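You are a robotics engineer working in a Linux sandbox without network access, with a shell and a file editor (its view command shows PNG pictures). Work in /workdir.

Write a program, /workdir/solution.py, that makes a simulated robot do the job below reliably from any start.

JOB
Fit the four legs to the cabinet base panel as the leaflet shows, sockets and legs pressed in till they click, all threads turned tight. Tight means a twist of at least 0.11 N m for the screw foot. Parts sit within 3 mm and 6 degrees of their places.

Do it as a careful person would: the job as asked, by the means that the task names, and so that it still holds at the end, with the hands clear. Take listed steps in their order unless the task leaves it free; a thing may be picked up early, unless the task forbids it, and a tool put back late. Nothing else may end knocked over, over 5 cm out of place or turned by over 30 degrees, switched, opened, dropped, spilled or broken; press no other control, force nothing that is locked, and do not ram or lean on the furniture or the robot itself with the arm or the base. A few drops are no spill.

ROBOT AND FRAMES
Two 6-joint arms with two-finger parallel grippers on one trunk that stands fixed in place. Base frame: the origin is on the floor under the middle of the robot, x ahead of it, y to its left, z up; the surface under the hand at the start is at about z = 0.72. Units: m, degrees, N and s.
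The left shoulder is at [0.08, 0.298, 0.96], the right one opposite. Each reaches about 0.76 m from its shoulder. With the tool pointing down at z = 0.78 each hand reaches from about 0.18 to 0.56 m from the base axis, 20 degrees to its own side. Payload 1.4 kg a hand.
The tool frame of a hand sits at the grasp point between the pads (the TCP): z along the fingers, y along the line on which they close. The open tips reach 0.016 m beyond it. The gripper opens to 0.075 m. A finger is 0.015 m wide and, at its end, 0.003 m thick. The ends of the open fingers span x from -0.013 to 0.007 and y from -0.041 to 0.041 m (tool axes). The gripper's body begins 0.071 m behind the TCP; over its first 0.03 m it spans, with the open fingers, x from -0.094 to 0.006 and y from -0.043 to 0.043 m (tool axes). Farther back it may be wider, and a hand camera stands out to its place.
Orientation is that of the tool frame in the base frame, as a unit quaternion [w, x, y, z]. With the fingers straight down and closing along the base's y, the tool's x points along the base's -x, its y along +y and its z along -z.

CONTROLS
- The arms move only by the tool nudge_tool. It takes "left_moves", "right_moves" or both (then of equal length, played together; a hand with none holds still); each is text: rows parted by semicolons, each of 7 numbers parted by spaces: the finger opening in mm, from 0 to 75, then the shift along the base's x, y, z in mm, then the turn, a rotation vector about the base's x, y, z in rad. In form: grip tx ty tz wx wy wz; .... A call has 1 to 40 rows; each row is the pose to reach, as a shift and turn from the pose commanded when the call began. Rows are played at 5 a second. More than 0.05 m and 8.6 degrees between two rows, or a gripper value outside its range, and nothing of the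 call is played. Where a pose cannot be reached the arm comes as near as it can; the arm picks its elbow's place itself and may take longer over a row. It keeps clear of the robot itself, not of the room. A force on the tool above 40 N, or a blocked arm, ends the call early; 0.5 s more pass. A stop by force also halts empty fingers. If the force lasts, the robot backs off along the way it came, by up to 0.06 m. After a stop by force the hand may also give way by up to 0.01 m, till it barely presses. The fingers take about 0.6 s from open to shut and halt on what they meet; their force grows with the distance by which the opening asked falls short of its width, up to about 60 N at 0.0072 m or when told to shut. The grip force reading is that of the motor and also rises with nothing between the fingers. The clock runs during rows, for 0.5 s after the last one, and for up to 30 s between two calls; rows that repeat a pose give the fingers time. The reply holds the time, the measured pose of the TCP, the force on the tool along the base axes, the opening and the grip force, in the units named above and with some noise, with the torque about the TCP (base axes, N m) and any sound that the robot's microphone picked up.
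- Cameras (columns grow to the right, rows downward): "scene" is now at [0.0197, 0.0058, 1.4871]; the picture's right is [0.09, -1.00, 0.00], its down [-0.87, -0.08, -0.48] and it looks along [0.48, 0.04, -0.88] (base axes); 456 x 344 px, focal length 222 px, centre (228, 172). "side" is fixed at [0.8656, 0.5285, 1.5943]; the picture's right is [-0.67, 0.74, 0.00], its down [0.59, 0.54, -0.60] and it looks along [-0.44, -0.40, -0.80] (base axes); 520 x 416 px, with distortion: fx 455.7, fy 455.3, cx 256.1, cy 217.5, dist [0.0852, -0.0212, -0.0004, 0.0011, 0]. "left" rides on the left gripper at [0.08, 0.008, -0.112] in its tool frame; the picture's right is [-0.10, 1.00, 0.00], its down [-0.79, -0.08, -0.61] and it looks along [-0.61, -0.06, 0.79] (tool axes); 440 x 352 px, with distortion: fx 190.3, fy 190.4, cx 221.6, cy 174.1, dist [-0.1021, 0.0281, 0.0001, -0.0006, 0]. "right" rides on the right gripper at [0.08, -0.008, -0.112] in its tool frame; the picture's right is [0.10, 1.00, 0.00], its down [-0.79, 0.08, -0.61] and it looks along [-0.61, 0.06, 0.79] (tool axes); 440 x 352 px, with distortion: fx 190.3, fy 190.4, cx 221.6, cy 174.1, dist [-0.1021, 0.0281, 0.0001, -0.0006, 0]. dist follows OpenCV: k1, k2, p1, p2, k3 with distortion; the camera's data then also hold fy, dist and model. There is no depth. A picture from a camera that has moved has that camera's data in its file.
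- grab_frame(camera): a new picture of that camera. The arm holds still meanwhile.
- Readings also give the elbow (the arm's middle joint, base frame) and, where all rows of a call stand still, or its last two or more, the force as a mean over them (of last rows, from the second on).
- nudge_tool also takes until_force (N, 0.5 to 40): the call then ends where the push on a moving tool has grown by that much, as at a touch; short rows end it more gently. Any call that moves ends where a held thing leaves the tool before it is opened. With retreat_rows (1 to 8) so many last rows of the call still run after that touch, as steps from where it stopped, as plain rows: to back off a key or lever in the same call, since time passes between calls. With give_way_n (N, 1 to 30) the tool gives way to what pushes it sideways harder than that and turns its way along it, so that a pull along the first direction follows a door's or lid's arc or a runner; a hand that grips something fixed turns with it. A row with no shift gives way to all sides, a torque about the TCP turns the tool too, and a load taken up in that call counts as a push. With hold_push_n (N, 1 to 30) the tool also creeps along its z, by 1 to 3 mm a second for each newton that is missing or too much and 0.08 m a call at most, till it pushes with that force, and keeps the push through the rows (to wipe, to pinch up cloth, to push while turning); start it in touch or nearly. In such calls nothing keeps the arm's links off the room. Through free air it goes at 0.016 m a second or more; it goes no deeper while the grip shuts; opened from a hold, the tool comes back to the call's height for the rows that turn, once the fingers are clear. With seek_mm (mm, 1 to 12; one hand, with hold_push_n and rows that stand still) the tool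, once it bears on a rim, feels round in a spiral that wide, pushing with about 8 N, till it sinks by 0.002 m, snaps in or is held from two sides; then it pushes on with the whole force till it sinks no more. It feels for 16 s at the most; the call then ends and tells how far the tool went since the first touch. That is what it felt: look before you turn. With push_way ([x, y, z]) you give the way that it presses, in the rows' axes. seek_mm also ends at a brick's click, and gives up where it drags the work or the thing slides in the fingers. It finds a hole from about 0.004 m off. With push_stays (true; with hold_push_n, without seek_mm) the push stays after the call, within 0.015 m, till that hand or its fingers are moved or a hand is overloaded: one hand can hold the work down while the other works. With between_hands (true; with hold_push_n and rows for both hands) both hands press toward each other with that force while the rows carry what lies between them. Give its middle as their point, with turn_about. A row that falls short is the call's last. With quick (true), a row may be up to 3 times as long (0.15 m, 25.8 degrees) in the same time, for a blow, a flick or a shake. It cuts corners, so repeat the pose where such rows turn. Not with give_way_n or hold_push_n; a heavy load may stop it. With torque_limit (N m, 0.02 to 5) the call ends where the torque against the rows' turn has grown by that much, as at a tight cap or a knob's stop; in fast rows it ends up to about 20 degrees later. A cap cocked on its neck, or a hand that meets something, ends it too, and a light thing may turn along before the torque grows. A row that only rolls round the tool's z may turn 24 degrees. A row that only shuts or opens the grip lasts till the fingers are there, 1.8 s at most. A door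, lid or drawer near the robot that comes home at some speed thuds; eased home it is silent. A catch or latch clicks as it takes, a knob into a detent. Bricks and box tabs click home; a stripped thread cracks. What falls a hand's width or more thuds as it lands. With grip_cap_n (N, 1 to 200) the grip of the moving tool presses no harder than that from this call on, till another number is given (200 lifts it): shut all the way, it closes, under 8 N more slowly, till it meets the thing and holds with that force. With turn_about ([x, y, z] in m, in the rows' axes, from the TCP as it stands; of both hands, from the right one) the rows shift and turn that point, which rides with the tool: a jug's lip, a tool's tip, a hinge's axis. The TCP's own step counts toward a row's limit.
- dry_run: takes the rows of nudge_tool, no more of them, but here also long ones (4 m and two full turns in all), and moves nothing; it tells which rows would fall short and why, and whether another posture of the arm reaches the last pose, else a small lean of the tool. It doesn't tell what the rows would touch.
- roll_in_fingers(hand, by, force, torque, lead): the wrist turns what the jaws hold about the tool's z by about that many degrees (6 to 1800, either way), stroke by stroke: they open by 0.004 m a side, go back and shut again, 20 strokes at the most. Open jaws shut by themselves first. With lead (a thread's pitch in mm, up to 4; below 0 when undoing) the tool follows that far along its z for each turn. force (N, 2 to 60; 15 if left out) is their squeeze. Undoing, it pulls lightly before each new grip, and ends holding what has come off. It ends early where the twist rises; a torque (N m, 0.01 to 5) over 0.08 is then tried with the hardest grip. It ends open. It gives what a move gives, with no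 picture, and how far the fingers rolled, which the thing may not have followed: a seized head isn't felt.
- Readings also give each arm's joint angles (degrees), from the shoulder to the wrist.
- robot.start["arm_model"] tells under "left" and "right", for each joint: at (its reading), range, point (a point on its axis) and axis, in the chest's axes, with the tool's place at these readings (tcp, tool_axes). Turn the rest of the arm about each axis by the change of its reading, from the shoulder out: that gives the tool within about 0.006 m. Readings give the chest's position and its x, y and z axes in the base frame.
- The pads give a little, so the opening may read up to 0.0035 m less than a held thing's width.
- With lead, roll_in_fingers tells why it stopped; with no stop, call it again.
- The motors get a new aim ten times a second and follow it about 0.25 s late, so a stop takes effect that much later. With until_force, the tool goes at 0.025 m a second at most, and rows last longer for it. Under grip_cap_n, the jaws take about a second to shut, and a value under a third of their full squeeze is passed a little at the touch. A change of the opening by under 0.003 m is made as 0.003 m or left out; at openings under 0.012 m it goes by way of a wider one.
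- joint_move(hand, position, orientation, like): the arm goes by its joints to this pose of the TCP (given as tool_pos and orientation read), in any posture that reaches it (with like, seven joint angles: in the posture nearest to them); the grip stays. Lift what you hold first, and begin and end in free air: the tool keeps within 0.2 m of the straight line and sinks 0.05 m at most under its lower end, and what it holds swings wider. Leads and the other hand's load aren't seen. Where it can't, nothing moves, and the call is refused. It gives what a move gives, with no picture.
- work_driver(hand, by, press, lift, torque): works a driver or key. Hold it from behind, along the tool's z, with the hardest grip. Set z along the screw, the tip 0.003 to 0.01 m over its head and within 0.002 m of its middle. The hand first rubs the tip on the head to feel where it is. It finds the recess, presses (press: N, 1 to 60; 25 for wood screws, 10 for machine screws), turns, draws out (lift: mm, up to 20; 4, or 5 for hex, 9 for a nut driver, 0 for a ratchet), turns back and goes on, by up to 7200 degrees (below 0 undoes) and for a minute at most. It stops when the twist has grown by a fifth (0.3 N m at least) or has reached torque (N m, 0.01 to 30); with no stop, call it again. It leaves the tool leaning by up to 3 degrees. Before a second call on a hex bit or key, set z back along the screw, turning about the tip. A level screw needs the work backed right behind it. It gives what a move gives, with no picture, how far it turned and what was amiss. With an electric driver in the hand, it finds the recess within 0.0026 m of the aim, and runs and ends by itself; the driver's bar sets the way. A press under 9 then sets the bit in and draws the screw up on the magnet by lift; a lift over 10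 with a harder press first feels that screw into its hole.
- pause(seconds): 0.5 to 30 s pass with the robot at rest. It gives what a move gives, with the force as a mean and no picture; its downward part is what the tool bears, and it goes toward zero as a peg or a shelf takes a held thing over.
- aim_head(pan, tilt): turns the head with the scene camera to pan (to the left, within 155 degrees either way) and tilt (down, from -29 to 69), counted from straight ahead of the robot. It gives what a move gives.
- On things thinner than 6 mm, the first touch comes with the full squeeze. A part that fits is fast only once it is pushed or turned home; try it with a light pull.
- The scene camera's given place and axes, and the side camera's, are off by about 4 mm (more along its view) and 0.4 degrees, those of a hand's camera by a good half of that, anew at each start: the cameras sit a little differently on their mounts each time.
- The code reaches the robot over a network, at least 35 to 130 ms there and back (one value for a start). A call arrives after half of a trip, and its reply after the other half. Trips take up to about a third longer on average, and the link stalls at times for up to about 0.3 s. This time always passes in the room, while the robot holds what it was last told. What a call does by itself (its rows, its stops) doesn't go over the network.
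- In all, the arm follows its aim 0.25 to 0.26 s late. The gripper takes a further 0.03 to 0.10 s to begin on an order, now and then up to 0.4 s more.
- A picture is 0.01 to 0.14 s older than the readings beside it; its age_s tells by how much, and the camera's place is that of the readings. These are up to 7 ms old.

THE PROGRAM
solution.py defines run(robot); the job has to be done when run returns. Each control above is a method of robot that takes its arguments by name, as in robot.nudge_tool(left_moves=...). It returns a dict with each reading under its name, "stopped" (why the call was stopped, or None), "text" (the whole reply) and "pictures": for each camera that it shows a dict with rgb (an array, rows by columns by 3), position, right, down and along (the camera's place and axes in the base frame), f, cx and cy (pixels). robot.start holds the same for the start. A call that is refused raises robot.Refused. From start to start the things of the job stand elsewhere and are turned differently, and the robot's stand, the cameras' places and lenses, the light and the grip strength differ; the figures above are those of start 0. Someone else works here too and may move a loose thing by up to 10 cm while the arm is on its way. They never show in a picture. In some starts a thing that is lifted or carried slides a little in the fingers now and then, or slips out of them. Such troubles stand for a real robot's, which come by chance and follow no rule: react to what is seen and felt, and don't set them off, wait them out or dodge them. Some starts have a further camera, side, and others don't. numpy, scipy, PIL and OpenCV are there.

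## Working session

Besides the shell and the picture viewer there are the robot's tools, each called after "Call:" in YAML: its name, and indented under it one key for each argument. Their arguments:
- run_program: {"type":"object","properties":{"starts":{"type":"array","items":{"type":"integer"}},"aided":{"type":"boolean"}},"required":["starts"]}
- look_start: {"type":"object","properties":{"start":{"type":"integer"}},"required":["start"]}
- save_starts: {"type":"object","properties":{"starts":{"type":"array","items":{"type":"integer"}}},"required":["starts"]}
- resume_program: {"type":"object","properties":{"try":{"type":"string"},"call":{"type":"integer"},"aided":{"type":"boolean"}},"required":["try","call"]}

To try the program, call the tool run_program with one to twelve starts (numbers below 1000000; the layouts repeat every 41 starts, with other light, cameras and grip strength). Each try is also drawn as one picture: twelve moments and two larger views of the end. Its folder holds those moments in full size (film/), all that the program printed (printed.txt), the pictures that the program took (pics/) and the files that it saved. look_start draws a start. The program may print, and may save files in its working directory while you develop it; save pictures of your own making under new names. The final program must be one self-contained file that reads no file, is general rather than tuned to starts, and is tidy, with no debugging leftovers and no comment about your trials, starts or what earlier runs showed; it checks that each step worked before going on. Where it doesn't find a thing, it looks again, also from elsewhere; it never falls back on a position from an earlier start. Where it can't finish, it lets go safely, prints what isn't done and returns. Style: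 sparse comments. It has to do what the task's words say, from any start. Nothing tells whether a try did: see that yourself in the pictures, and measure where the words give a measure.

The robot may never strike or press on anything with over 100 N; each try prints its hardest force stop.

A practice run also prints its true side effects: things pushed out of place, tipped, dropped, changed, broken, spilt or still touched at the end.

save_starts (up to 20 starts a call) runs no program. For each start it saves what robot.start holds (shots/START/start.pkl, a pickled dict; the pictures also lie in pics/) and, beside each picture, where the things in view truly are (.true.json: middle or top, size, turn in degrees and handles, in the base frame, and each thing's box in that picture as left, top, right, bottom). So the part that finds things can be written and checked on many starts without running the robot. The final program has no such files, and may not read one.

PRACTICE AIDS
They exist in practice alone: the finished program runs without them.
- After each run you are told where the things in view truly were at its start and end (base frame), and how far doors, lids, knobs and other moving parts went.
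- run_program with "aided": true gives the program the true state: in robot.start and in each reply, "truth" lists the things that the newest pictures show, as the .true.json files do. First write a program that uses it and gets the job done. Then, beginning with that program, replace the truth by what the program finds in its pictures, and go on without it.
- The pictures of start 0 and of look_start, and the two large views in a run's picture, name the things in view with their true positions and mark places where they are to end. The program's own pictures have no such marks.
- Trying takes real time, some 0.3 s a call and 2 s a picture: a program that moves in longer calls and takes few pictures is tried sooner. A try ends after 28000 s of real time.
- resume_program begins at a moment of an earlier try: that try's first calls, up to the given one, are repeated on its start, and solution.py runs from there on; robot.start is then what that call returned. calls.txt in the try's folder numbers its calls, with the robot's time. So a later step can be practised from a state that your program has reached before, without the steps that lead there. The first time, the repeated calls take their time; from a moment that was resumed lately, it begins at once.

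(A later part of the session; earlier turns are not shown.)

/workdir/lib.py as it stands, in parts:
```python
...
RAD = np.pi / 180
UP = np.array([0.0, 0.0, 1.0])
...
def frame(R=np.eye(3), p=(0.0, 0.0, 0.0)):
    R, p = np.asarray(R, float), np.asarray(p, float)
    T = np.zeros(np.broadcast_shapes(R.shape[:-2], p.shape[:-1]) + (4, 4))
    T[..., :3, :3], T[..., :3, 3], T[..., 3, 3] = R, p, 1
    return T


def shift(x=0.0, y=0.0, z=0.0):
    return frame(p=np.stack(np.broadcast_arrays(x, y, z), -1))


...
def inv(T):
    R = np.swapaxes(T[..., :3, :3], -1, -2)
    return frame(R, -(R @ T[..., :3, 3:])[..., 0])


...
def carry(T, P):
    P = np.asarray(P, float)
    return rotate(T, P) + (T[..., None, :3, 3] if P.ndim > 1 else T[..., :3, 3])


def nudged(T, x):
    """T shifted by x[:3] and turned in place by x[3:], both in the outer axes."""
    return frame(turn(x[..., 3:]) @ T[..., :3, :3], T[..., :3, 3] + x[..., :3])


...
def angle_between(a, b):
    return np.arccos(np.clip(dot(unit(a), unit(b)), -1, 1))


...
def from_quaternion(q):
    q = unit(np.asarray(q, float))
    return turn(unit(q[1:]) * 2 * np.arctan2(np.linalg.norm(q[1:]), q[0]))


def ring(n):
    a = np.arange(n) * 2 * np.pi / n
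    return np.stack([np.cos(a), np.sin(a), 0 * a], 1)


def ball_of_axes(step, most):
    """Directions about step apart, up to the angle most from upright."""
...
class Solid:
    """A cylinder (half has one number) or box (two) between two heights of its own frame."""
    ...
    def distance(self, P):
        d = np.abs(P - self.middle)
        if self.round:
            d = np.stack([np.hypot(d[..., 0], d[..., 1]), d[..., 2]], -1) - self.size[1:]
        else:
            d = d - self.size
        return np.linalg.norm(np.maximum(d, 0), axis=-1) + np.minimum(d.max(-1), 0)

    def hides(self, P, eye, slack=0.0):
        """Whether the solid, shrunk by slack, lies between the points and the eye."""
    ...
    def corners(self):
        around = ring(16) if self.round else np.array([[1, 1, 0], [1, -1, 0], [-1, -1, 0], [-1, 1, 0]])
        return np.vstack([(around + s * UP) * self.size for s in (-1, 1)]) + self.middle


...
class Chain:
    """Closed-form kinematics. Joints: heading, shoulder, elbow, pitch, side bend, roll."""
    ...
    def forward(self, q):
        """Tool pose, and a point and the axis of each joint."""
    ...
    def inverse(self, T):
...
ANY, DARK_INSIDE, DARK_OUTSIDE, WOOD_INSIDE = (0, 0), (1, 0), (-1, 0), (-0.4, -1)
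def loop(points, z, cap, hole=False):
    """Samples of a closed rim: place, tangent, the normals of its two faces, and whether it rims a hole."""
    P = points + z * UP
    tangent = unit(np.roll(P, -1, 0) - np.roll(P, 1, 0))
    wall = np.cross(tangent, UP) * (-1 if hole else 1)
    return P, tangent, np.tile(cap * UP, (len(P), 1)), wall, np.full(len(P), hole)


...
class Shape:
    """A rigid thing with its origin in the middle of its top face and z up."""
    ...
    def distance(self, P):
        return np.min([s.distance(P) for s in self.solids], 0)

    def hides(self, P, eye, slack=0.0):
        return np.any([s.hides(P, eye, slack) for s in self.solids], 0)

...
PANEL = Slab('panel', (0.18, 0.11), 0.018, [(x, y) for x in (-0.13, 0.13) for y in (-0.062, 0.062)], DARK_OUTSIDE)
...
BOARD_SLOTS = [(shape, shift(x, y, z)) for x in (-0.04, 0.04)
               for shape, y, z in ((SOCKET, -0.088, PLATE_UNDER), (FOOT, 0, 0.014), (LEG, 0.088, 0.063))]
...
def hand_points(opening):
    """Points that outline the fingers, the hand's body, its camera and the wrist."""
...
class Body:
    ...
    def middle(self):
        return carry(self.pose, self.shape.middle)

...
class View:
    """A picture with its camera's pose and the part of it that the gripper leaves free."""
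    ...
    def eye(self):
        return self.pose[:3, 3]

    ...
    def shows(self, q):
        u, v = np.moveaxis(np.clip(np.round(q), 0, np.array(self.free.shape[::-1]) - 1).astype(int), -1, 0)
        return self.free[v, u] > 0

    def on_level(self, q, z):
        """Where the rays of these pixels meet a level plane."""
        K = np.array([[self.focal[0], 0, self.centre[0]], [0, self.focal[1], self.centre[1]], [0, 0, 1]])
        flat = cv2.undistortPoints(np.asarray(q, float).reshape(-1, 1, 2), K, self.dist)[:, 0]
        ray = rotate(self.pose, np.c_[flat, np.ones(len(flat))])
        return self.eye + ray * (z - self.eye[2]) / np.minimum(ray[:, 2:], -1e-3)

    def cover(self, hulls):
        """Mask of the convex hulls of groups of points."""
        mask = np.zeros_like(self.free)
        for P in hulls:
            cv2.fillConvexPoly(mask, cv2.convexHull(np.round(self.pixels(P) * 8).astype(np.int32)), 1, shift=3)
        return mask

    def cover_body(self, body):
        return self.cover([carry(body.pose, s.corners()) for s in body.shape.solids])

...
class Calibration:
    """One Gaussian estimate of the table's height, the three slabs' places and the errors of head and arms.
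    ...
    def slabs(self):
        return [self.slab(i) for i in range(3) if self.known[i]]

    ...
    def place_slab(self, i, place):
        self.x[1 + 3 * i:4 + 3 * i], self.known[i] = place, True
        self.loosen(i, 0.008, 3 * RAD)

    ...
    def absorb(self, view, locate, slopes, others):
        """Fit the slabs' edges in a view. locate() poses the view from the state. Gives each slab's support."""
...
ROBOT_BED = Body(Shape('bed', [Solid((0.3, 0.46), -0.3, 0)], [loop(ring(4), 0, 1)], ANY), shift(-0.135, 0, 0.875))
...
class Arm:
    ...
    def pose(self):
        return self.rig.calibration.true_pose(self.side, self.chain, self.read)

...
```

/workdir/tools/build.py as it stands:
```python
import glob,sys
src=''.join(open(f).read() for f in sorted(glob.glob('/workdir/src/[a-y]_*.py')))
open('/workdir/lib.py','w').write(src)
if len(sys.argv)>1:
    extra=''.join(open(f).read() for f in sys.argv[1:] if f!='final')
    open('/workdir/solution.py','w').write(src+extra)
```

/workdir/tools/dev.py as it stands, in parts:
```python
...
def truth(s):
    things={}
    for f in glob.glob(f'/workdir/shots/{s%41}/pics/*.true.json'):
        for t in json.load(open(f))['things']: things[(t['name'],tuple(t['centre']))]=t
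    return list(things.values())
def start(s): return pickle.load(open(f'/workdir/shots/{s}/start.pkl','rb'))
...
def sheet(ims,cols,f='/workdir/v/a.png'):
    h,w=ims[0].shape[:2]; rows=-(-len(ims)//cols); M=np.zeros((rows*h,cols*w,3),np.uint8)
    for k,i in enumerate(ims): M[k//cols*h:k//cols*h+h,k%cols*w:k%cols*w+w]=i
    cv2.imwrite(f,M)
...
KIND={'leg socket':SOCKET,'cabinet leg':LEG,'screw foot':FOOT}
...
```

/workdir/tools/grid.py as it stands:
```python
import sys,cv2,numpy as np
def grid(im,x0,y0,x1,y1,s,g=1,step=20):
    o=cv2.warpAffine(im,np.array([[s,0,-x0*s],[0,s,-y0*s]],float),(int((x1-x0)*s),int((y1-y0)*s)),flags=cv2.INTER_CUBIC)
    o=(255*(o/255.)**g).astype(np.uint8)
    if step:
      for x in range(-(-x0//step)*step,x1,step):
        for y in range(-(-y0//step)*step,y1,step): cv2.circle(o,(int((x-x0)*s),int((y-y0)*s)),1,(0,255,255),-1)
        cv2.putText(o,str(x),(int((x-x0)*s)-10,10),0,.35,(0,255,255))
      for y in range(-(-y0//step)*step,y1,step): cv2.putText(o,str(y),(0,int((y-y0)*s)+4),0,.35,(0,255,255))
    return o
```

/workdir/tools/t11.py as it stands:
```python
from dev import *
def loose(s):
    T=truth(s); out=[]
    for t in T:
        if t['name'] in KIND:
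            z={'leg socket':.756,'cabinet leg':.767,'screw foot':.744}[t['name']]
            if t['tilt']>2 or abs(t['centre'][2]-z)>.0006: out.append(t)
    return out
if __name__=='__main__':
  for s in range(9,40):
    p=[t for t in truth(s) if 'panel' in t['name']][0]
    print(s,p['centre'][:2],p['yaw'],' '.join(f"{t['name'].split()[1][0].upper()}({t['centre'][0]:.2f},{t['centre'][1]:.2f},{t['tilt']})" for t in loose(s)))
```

View /workdir/v/a.png

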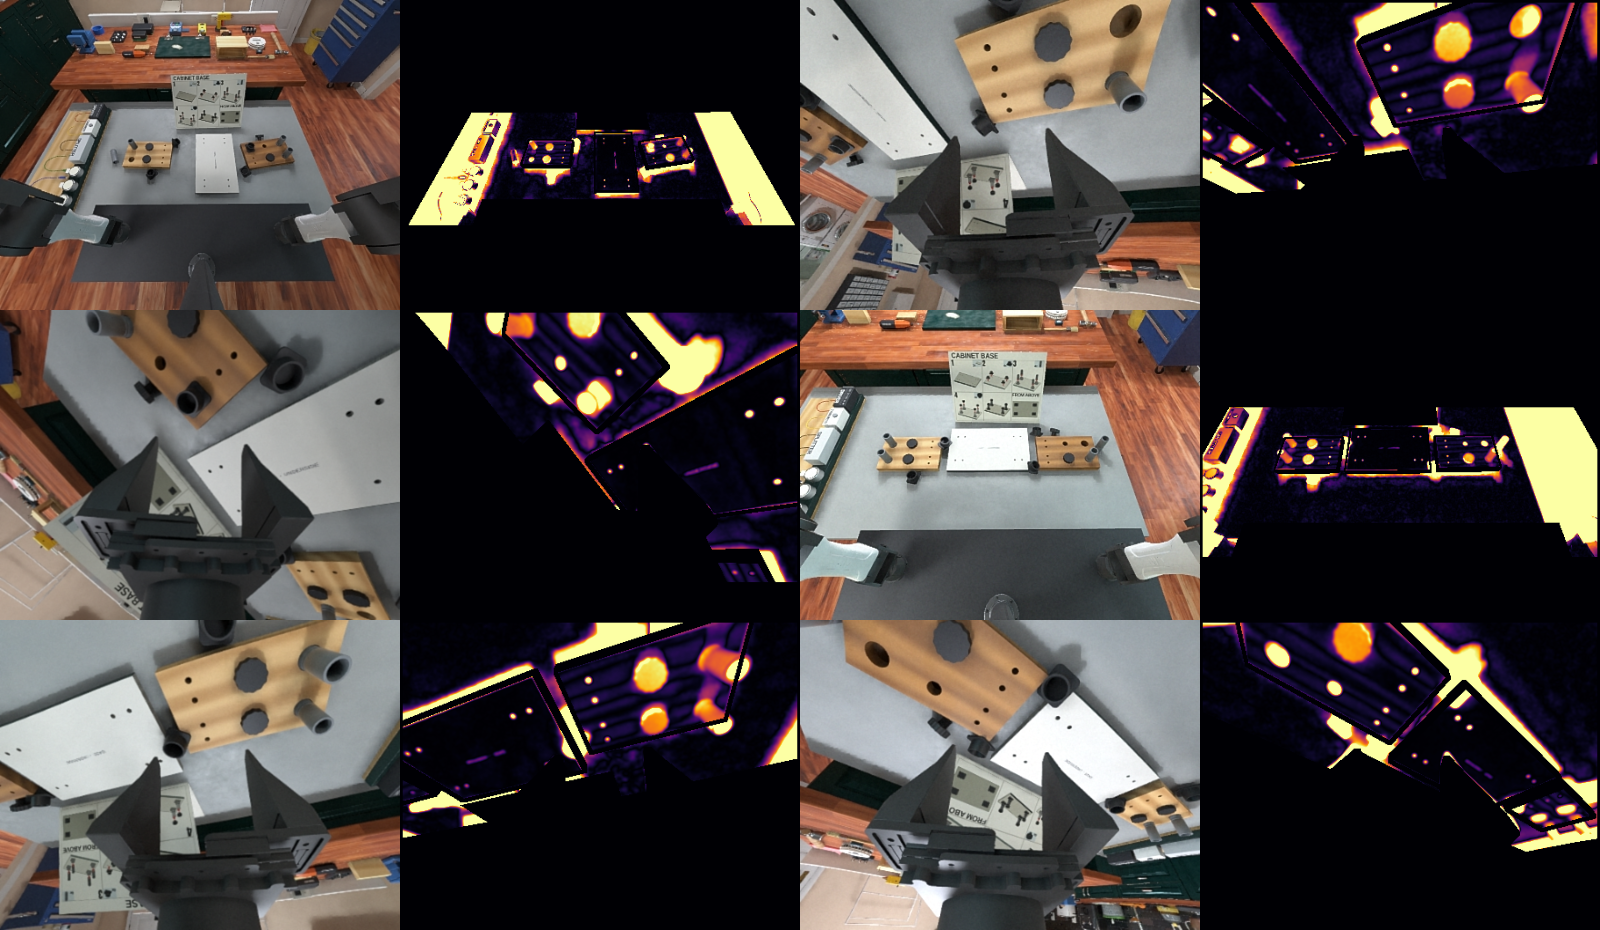

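```bash
cd /workdir; cat > src/f_survey.py <<'E'


# ---------------------------------------------------------------- finding things

def blur_where(values, mask, size):
    weights = mask.astype(np.float32)
    total = cv2.GaussianBlur(weights, (0, 0), size) + 1e-6
    return cv2.GaussianBlur(np.atleast_3d(values) * weights[..., None], (0, 0), size).reshape(*mask.shape, -1) / total[..., None]


def disc(radius):
    return cv2.getStructuringElement(cv2.MORPH_ELLIPSE, (2 * max(1, round(radius)) + 1,) * 2)


class Scan:
    """What a picture shows besides the bare table, the slabs and the parts already known."""

    def __init__(self, view, calibration, parts):
        self.view, self.table, self.slabs = view, calibration.table, calibration.slabs()
        pixels = np.stack(np.indices(view.grey.shape)[::-1], -1)
        P = self.ground = view.on_level(pixels, self.table).reshape(*view.grey.shape, 3)
        self.scale = view.focal[0] / (1.15 * (view.eye[2] - self.table))
        panel = self.slabs[0]
        back = carry(panel.pose, PANEL.corners)[:, 0].max()
        region = (view.free > 0) & (np.abs(P[..., :2] - [0.45, 0]) < [0.33, 0.9]).all(-1)
        region &= (angle_between(view.eye - P, UP) < 55 * RAD) & ~ROBOT_BED.hides(P, view.eye, -0.01)
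        region &= (P[..., 0] < back + 0.035) | (np.abs(P[..., 1] - panel.middle[1]) > 0.25)
        self.region = region.copy()
        for part in parts + view.held:
            region &= cv2.dilate(view.cover_body(part), disc(0.005 * self.scale)) == 0
        covered = [cv2.dilate(view.cover_body(slab), disc(0.003 * self.scale)) > 0 for slab in self.slabs]
        tops = [cv2.erode(view.cover([carry(slab.pose, slab.shape.corners[4:])]), disc(0.003 * self.scale)) > 0
                for slab in self.slabs]
        bare = region & ~np.any(covered, 0)
        tones = cv2.GaussianBlur(np.dstack([np.log(view.grey + 8), view.tones[..., 1] / (view.grey + 8)]), (0, 0), 0.002 * self.scale)
        from_slabs = np.min([slab.distance(P) for slab in self.slabs], 0)

        ground, plain = self.background(tones, bare, bare & (from_slabs < 0.15), 0.06)
        miss = tones - ground
        self.foreign = self.large(bare & (from_slabs > 0.05) & (np.linalg.norm(miss, axis=-1) > 0.2))
        region &= ~self.foreign
        self.dark = region * np.maximum(-miss[..., 0] - 1.5 * np.abs(miss[..., 1]), 0)
        shade = np.where(miss[..., 0] < 0, 0.7 * np.exp(-from_slabs / 0.02), 0)
        self.odd = (bare & region) * np.maximum(np.linalg.norm(miss, axis=-1) - shade - 0.04, 0)
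        for slab, top, allow in zip(self.slabs, tops, (0.08, 0.25, 0.25)):
            top &= region
            miss = tones - self.background(tones, top, top, allow)[0]
            self.odd[top] = 0.7 * np.maximum(np.linalg.norm(miss, axis=-1) - allow, 0)[top]

    def background(self, tones, surface, typical, spread):
        usual = np.median(tones[typical], 0) if typical.any() else np.zeros(2)
        plain = surface & (np.abs(tones - usual) < [0.4, 0.15]).all(-1)
        for size in (0.06, 0.035):
            smooth = usual + blur_where(tones - usual, plain, size * self.scale)
            plain &= np.linalg.norm(tones - smooth, axis=-1) < 1.5 * spread
        return smooth, plain

    def large(self, mask):
        """The pieces of the mask that are too big to be parts: other things and the floor."""
        mask = cv2.morphologyEx(mask.astype(np.uint8), cv2.MORPH_OPEN, disc(0.004 * self.scale))
        count, labels = cv2.connectedComponents(mask)
        out = np.zeros_like(mask)
        for k in range(1, count):
            if np.ptp(self.ground[labels == k], axis=0).max() > 0.2:
                wide = cv2.morphologyEx((labels == k).astype(np.uint8), cv2.MORPH_CLOSE, disc(0.02 * self.scale))
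                out |= cv2.morphologyEx(wide, cv2.MORPH_OPEN, disc(0.03 * self.scale))
        return cv2.dilate(out, disc(0.012 * self.scale)) > 0

    def spots(self, dark):
        """(strength, place) of likely dark parts, or of likely parts of any tone."""
        if dark:
            score = cv2.GaussianBlur(np.minimum(self.dark, 1.0).astype(np.float32), (0, 0), 0.011 * self.scale) / 0.35
        else:
            score = cv2.GaussianBlur(np.minimum(self.odd, 0.3).astype(np.float32), (0, 0), 0.016 * self.scale) / 0.05
        peaks = np.argwhere((score >= cv2.dilate(score, disc(0.025 * self.scale))) & (score > 1))
        found = []
        for row, column in peaks:
            place = self.view.on_level([column, row], self.table + 0.022)[0]
            for slab in self.slabs:
                above = self.view.on_level([column, row], slab.pose[2, 3] + 0.018)[0]
                if (np.abs(carry(inv(slab.pose), above)[:2]) < slab.shape.half).all():
                    place = above
            found.append((score[row, column], place))
        return sorted(found, key=lambda spot: -spot[0])
E
python3 tools/build.py; cd tools; cat > t12.py <<'E'
from dev import *
from t11 import loose
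import os
def setup(s):
    st=start(s); T=truth(s); cal=Calibration(.72); v=View(st['pictures']['scene'])
    p=[t for t in T if 'panel' in t['name']][0]; B=sorted([t for t in T if 'parts board' in t['name']],key=lambda t:-t['centre'][1])
    if len(B)<2: return
    for i,t in enumerate([p]+B): cal.place_slab(i,[*t['centre'][:2],t['yaw']*RAD])
    hulls=[]
    for side in('left','right'):
        ch=Chain(st['arm_model'][side],np.array(st['chest position'])); R=frame(from_quaternion(st[side+'_orientation']),st[side+'_tool_pos'])
        pts=ch.forward(ch.inverse(R))[1]; ball=.065*ball_of_axes(30*RAD,np.pi)
        hulls+=[np.vstack([a+ball,b+ball]) for a,b in zip(pts,pts[1:])]+[carry(R,hand_points(.085)*1.1)]
    v.free[cv2.dilate(v.cover(hulls),disc(3))>0]=0
    given=v.pose
    def locate(): v.pose=nudged(given,cal.x[cal.HEAD])
    for i in range(3): k=np.arange(1+3*i,4+3*i); cal.cov[k,k]=np.array([.001,.001,.5*RAD])**2
    cal.absorb(v,locate,np.eye(76)[cal.HEAD],[])
    L=loose(s); parts=[]
    for i in(1,2):
        for sh,S in BOARD_SLOTS:
            b=Body(sh,cal.slab(i).pose@S)
            if any(t['name'] in KIND and KIND[t['name']] is sh and t not in L and np.linalg.norm(b.middle-t['centre'])<.015 for t in T): parts.append(b)
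    return v,cal,parts,L
ims=[]
for s in (map(int,sys.argv[1].split(',')) if len(sys.argv)>1 else range(40)):
    x=setup(s)
    if x is None: continue
    v,cal,parts,L=x; t0=time.time(); sc=Scan(v,cal,parts); txt=''
    L=[t for t in L if v.shows(v.pixels(np.array(t['centre'])))]
    for dark in(True,False):
        if not dark:
            sc=Scan(v,cal,parts+[Body(Shape('b',[Solid(.028,-.04,0)],[loop(ring(4),0,1)],ANY),shift(*np.array(t['centre'])+[0,0,.02])) for t in L if t['name']!='cabinet leg'])
        sp=sc.spots(dark); want=[t for t in L if (t['name']!='cabinet leg')==dark]; hit=set()
        if not dark and not want and len(sys.argv)<2: continue
        txt+=' | '
        for score,p in sp[:7]:
            d=[np.linalg.norm(p-t['centre']) for t in want]
            if d and min(d)<.045: k=int(np.argmin(d)); hit.add(k); txt+=f"{want[k]['name'].split()[1][0].upper()}{score:.1f}/{min(d)*1000:.0f} "
            else: txt+=f'x{score:.1f} '
        txt+=''.join(f" MISSED{t['name'].split()[1][0].upper()}{t['centre'][:2]}" for k,t in enumerate(want) if k not in hit)
    print(s,txt)
    im=np.hstack([(v.rgb[...,::-1]*(1-.5*sc.foreign[...,None])).astype(np.uint8),cv2.applyColorMap(np.clip(sc.odd*600,0,255).astype(np.uint8),cv2.COLORMAP_INFERNO)])
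    ims.append(cv2.resize(im,(800,310)))
sheet(ims[:8],2)
E
python3 t12.py
```

```text
0  | S2.7/6 S2.6/14 x2.4 x1.4 x1.3 x1.3 x1.2 
1  | S2.8/5 S2.6/13 S2.5/6 S2.1/12 x1.0 
2  | S2.8/7 S2.7/7 x1.5 x1.4 
3  | S2.5/4 S2.5/4 S2.4/11  | L4.2/18 x4.1 x3.0 x2.1 x1.8 x1.4 x1.1 
4  | S2.7/5 S2.7/3 
6  | S2.7/5 S2.7/3 S2.6/7 x1.1 x1.1 
7  | S2.8/8 S2.6/13 F2.0/13 x1.2 x1.1  | x5.0 x4.8 x4.2 x3.8 x2.8 x2.2 x2.0  MISSEDL[0.488, -0.591]
8  | S2.8/7 S2.7/6 x1.3 x1.2 x1.2 x1.1 x1.0  | x3.8 L3.6/21 x2.5 x2.1 x1.9 x1.9 x1.7 
10  | S2.8/8 x2.1 x1.3 x1.3 x1.2 x1.2  | L5.2/22 x4.7 x1.2 x1.2 x1.1 x1.1 
11  | S2.8/5 S2.7/0 x2.1 x2.1 F1.9/6 x1.4 x1.3 
13  | S2.8/5 x2.1 x1.2 
15  | S2.6/7 
16  | S2.7/8 S2.6/9 F2.1/6 x2.1 x1.5 x1.2 x1.2  | x4.8 x4.8 L4.0/39 x3.2 x2.0 x1.9 x1.9 
17  | x1.6 x1.2 
18  | x2.8 S2.4/21 x1.6 x1.3 x1.1 x1.1 x1.0 
19  | S2.5/13 x2.0 x1.1 
21  | S2.7/4 S2.2/13 x1.0 
24  | S2.7/2 x2.0 F1.7/6 x1.2 x1.1 x1.1 
25  | S2.5/10 S2.2/10 F2.2/17 x1.4 x1.1 
26  | S2.8/6 S2.6/7 S2.2/15 x1.0 
29  | S2.6/5 x2.5 F2.0/10 x1.2 x1.2 x1.0  | x4.8 x3.5 L3.2/25 x3.2 x3.0 x2.2 x1.6 
31  | S2.8/5 S2.8/14 x1.5 x1.2 x1.1 x1.1 
32  | S2.7/3 S2.1/10 x1.9 x1.1 x1.0 x1.0 
33  | S2.8/4 x1.8 x1.7 x1.2 x1.1  | x5.5 x5.5 L4.8/22 x4.5 x3.0 x2.4 x1.9 
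35  | S2.8/5 x2.5 x1.1 x1.1 
36  | S2.7/3 x1.8 x1.1 x1.1 
```

```bash
cd /workdir/tools; python3 t12.py 3,7,8,10,16,29,33,11
```

```text
3  | S2.5/4 S2.5/4 S2.4/11  | L4.2/18 x4.1 x3.0 x2.1 x1.8 x1.4 x1.1 
7  | S2.8/8 S2.6/13 F2.0/13 x1.2 x1.1  | x5.0 x4.8 x4.2 x3.8 x2.8 x2.2 x2.0  MISSEDL[0.488, -0.591]
8  | S2.8/7 S2.7/6 x1.3 x1.2 x1.2 x1.1 x1.0  | x3.8 L3.6/21 x2.5 x2.1 x1.9 x1.9 x1.7 
10  | S2.8/8 x2.1 x1.3 x1.3 x1.2 x1.2  | L5.2/22 x4.7 x1.2 x1.2 x1.1 x1.1 
16  | S2.7/8 S2.6/9 F2.1/6 x2.1 x1.5 x1.2 x1.2  | x4.8 x4.8 L4.0/39 x3.2 x2.0 x1.9 x1.9 
29  | S2.6/5 x2.5 F2.0/10 x1.2 x1.2 x1.0  | x4.8 x3.5 L3.2/25 x3.2 x3.0 x2.2 x1.6 
33  | S2.8/4 x1.8 x1.7 x1.2 x1.1  | x5.5 x5.5 L4.8/22 x4.5 x3.0 x2.4 x1.9 
11  | S2.8/5 S2.7/0 x2.1 x2.1 F1.9/6 x1.4 x1.3  | x5.3 x4.5 x4.4 x4.1 x4.0 x3.8 x2.3 
```

View /workdir/v/a.png

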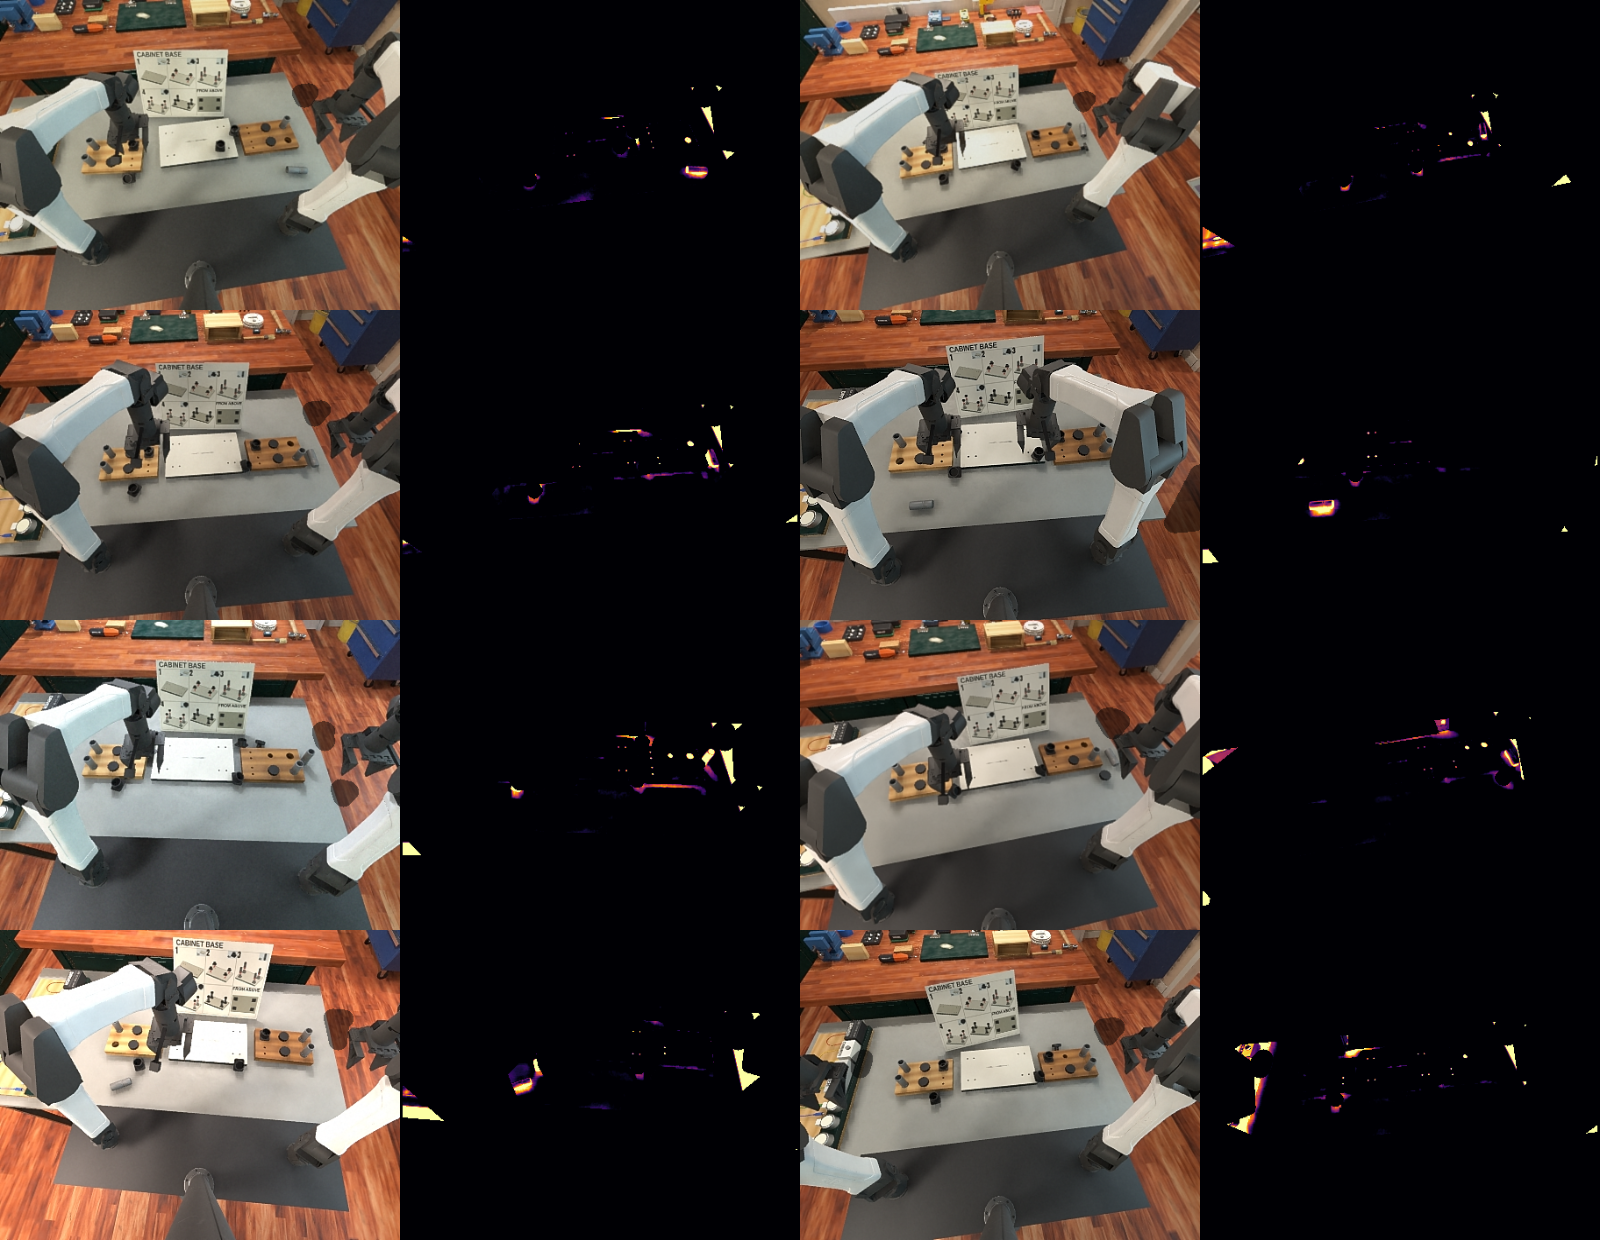

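```bash
cd /workdir; ls; wc -l src/* tools/*
```

```text
__pycache__
kin.py
lib.py
pics
runs
shots
solution.py
src
start0
tools
v
  213 src/a_geom.py
  179 src/b_shapes.py
  228 src/c_view.py
  175 src/d_calib.py
  252 src/e_arm.py
   37 src/f_hands.py
   84 src/f_survey.py
    6 tools/build.py
   11 tools/crops.py
   34 tools/dev.py
   32 tools/err1.py
   11 tools/fing.py
   30 tools/fitdims.py
   35 tools/geo1.py
   10 tools/grid.py
   13 tools/lay.py
   13 tools/mont.py
   68 tools/pnp1.py
   15 tools/show.py
   31 tools/t1.py
   27 tools/t10.py
   12 tools/t11.py
   45 tools/t12.py
   11 tools/t2.py
   27 tools/t3.py
   12 tools/t4.py
    7 tools/t5.py
   20 tools/t6.py
   47 tools/t7.py
   39 tools/t8.py
   17 tools/t9.py
    6 tools/up.py
   33 tools/x_data.py
   20 tools/x_exp.py
  152 tools/x_help.py
   74 tools/x_log.py
 2026 total
```

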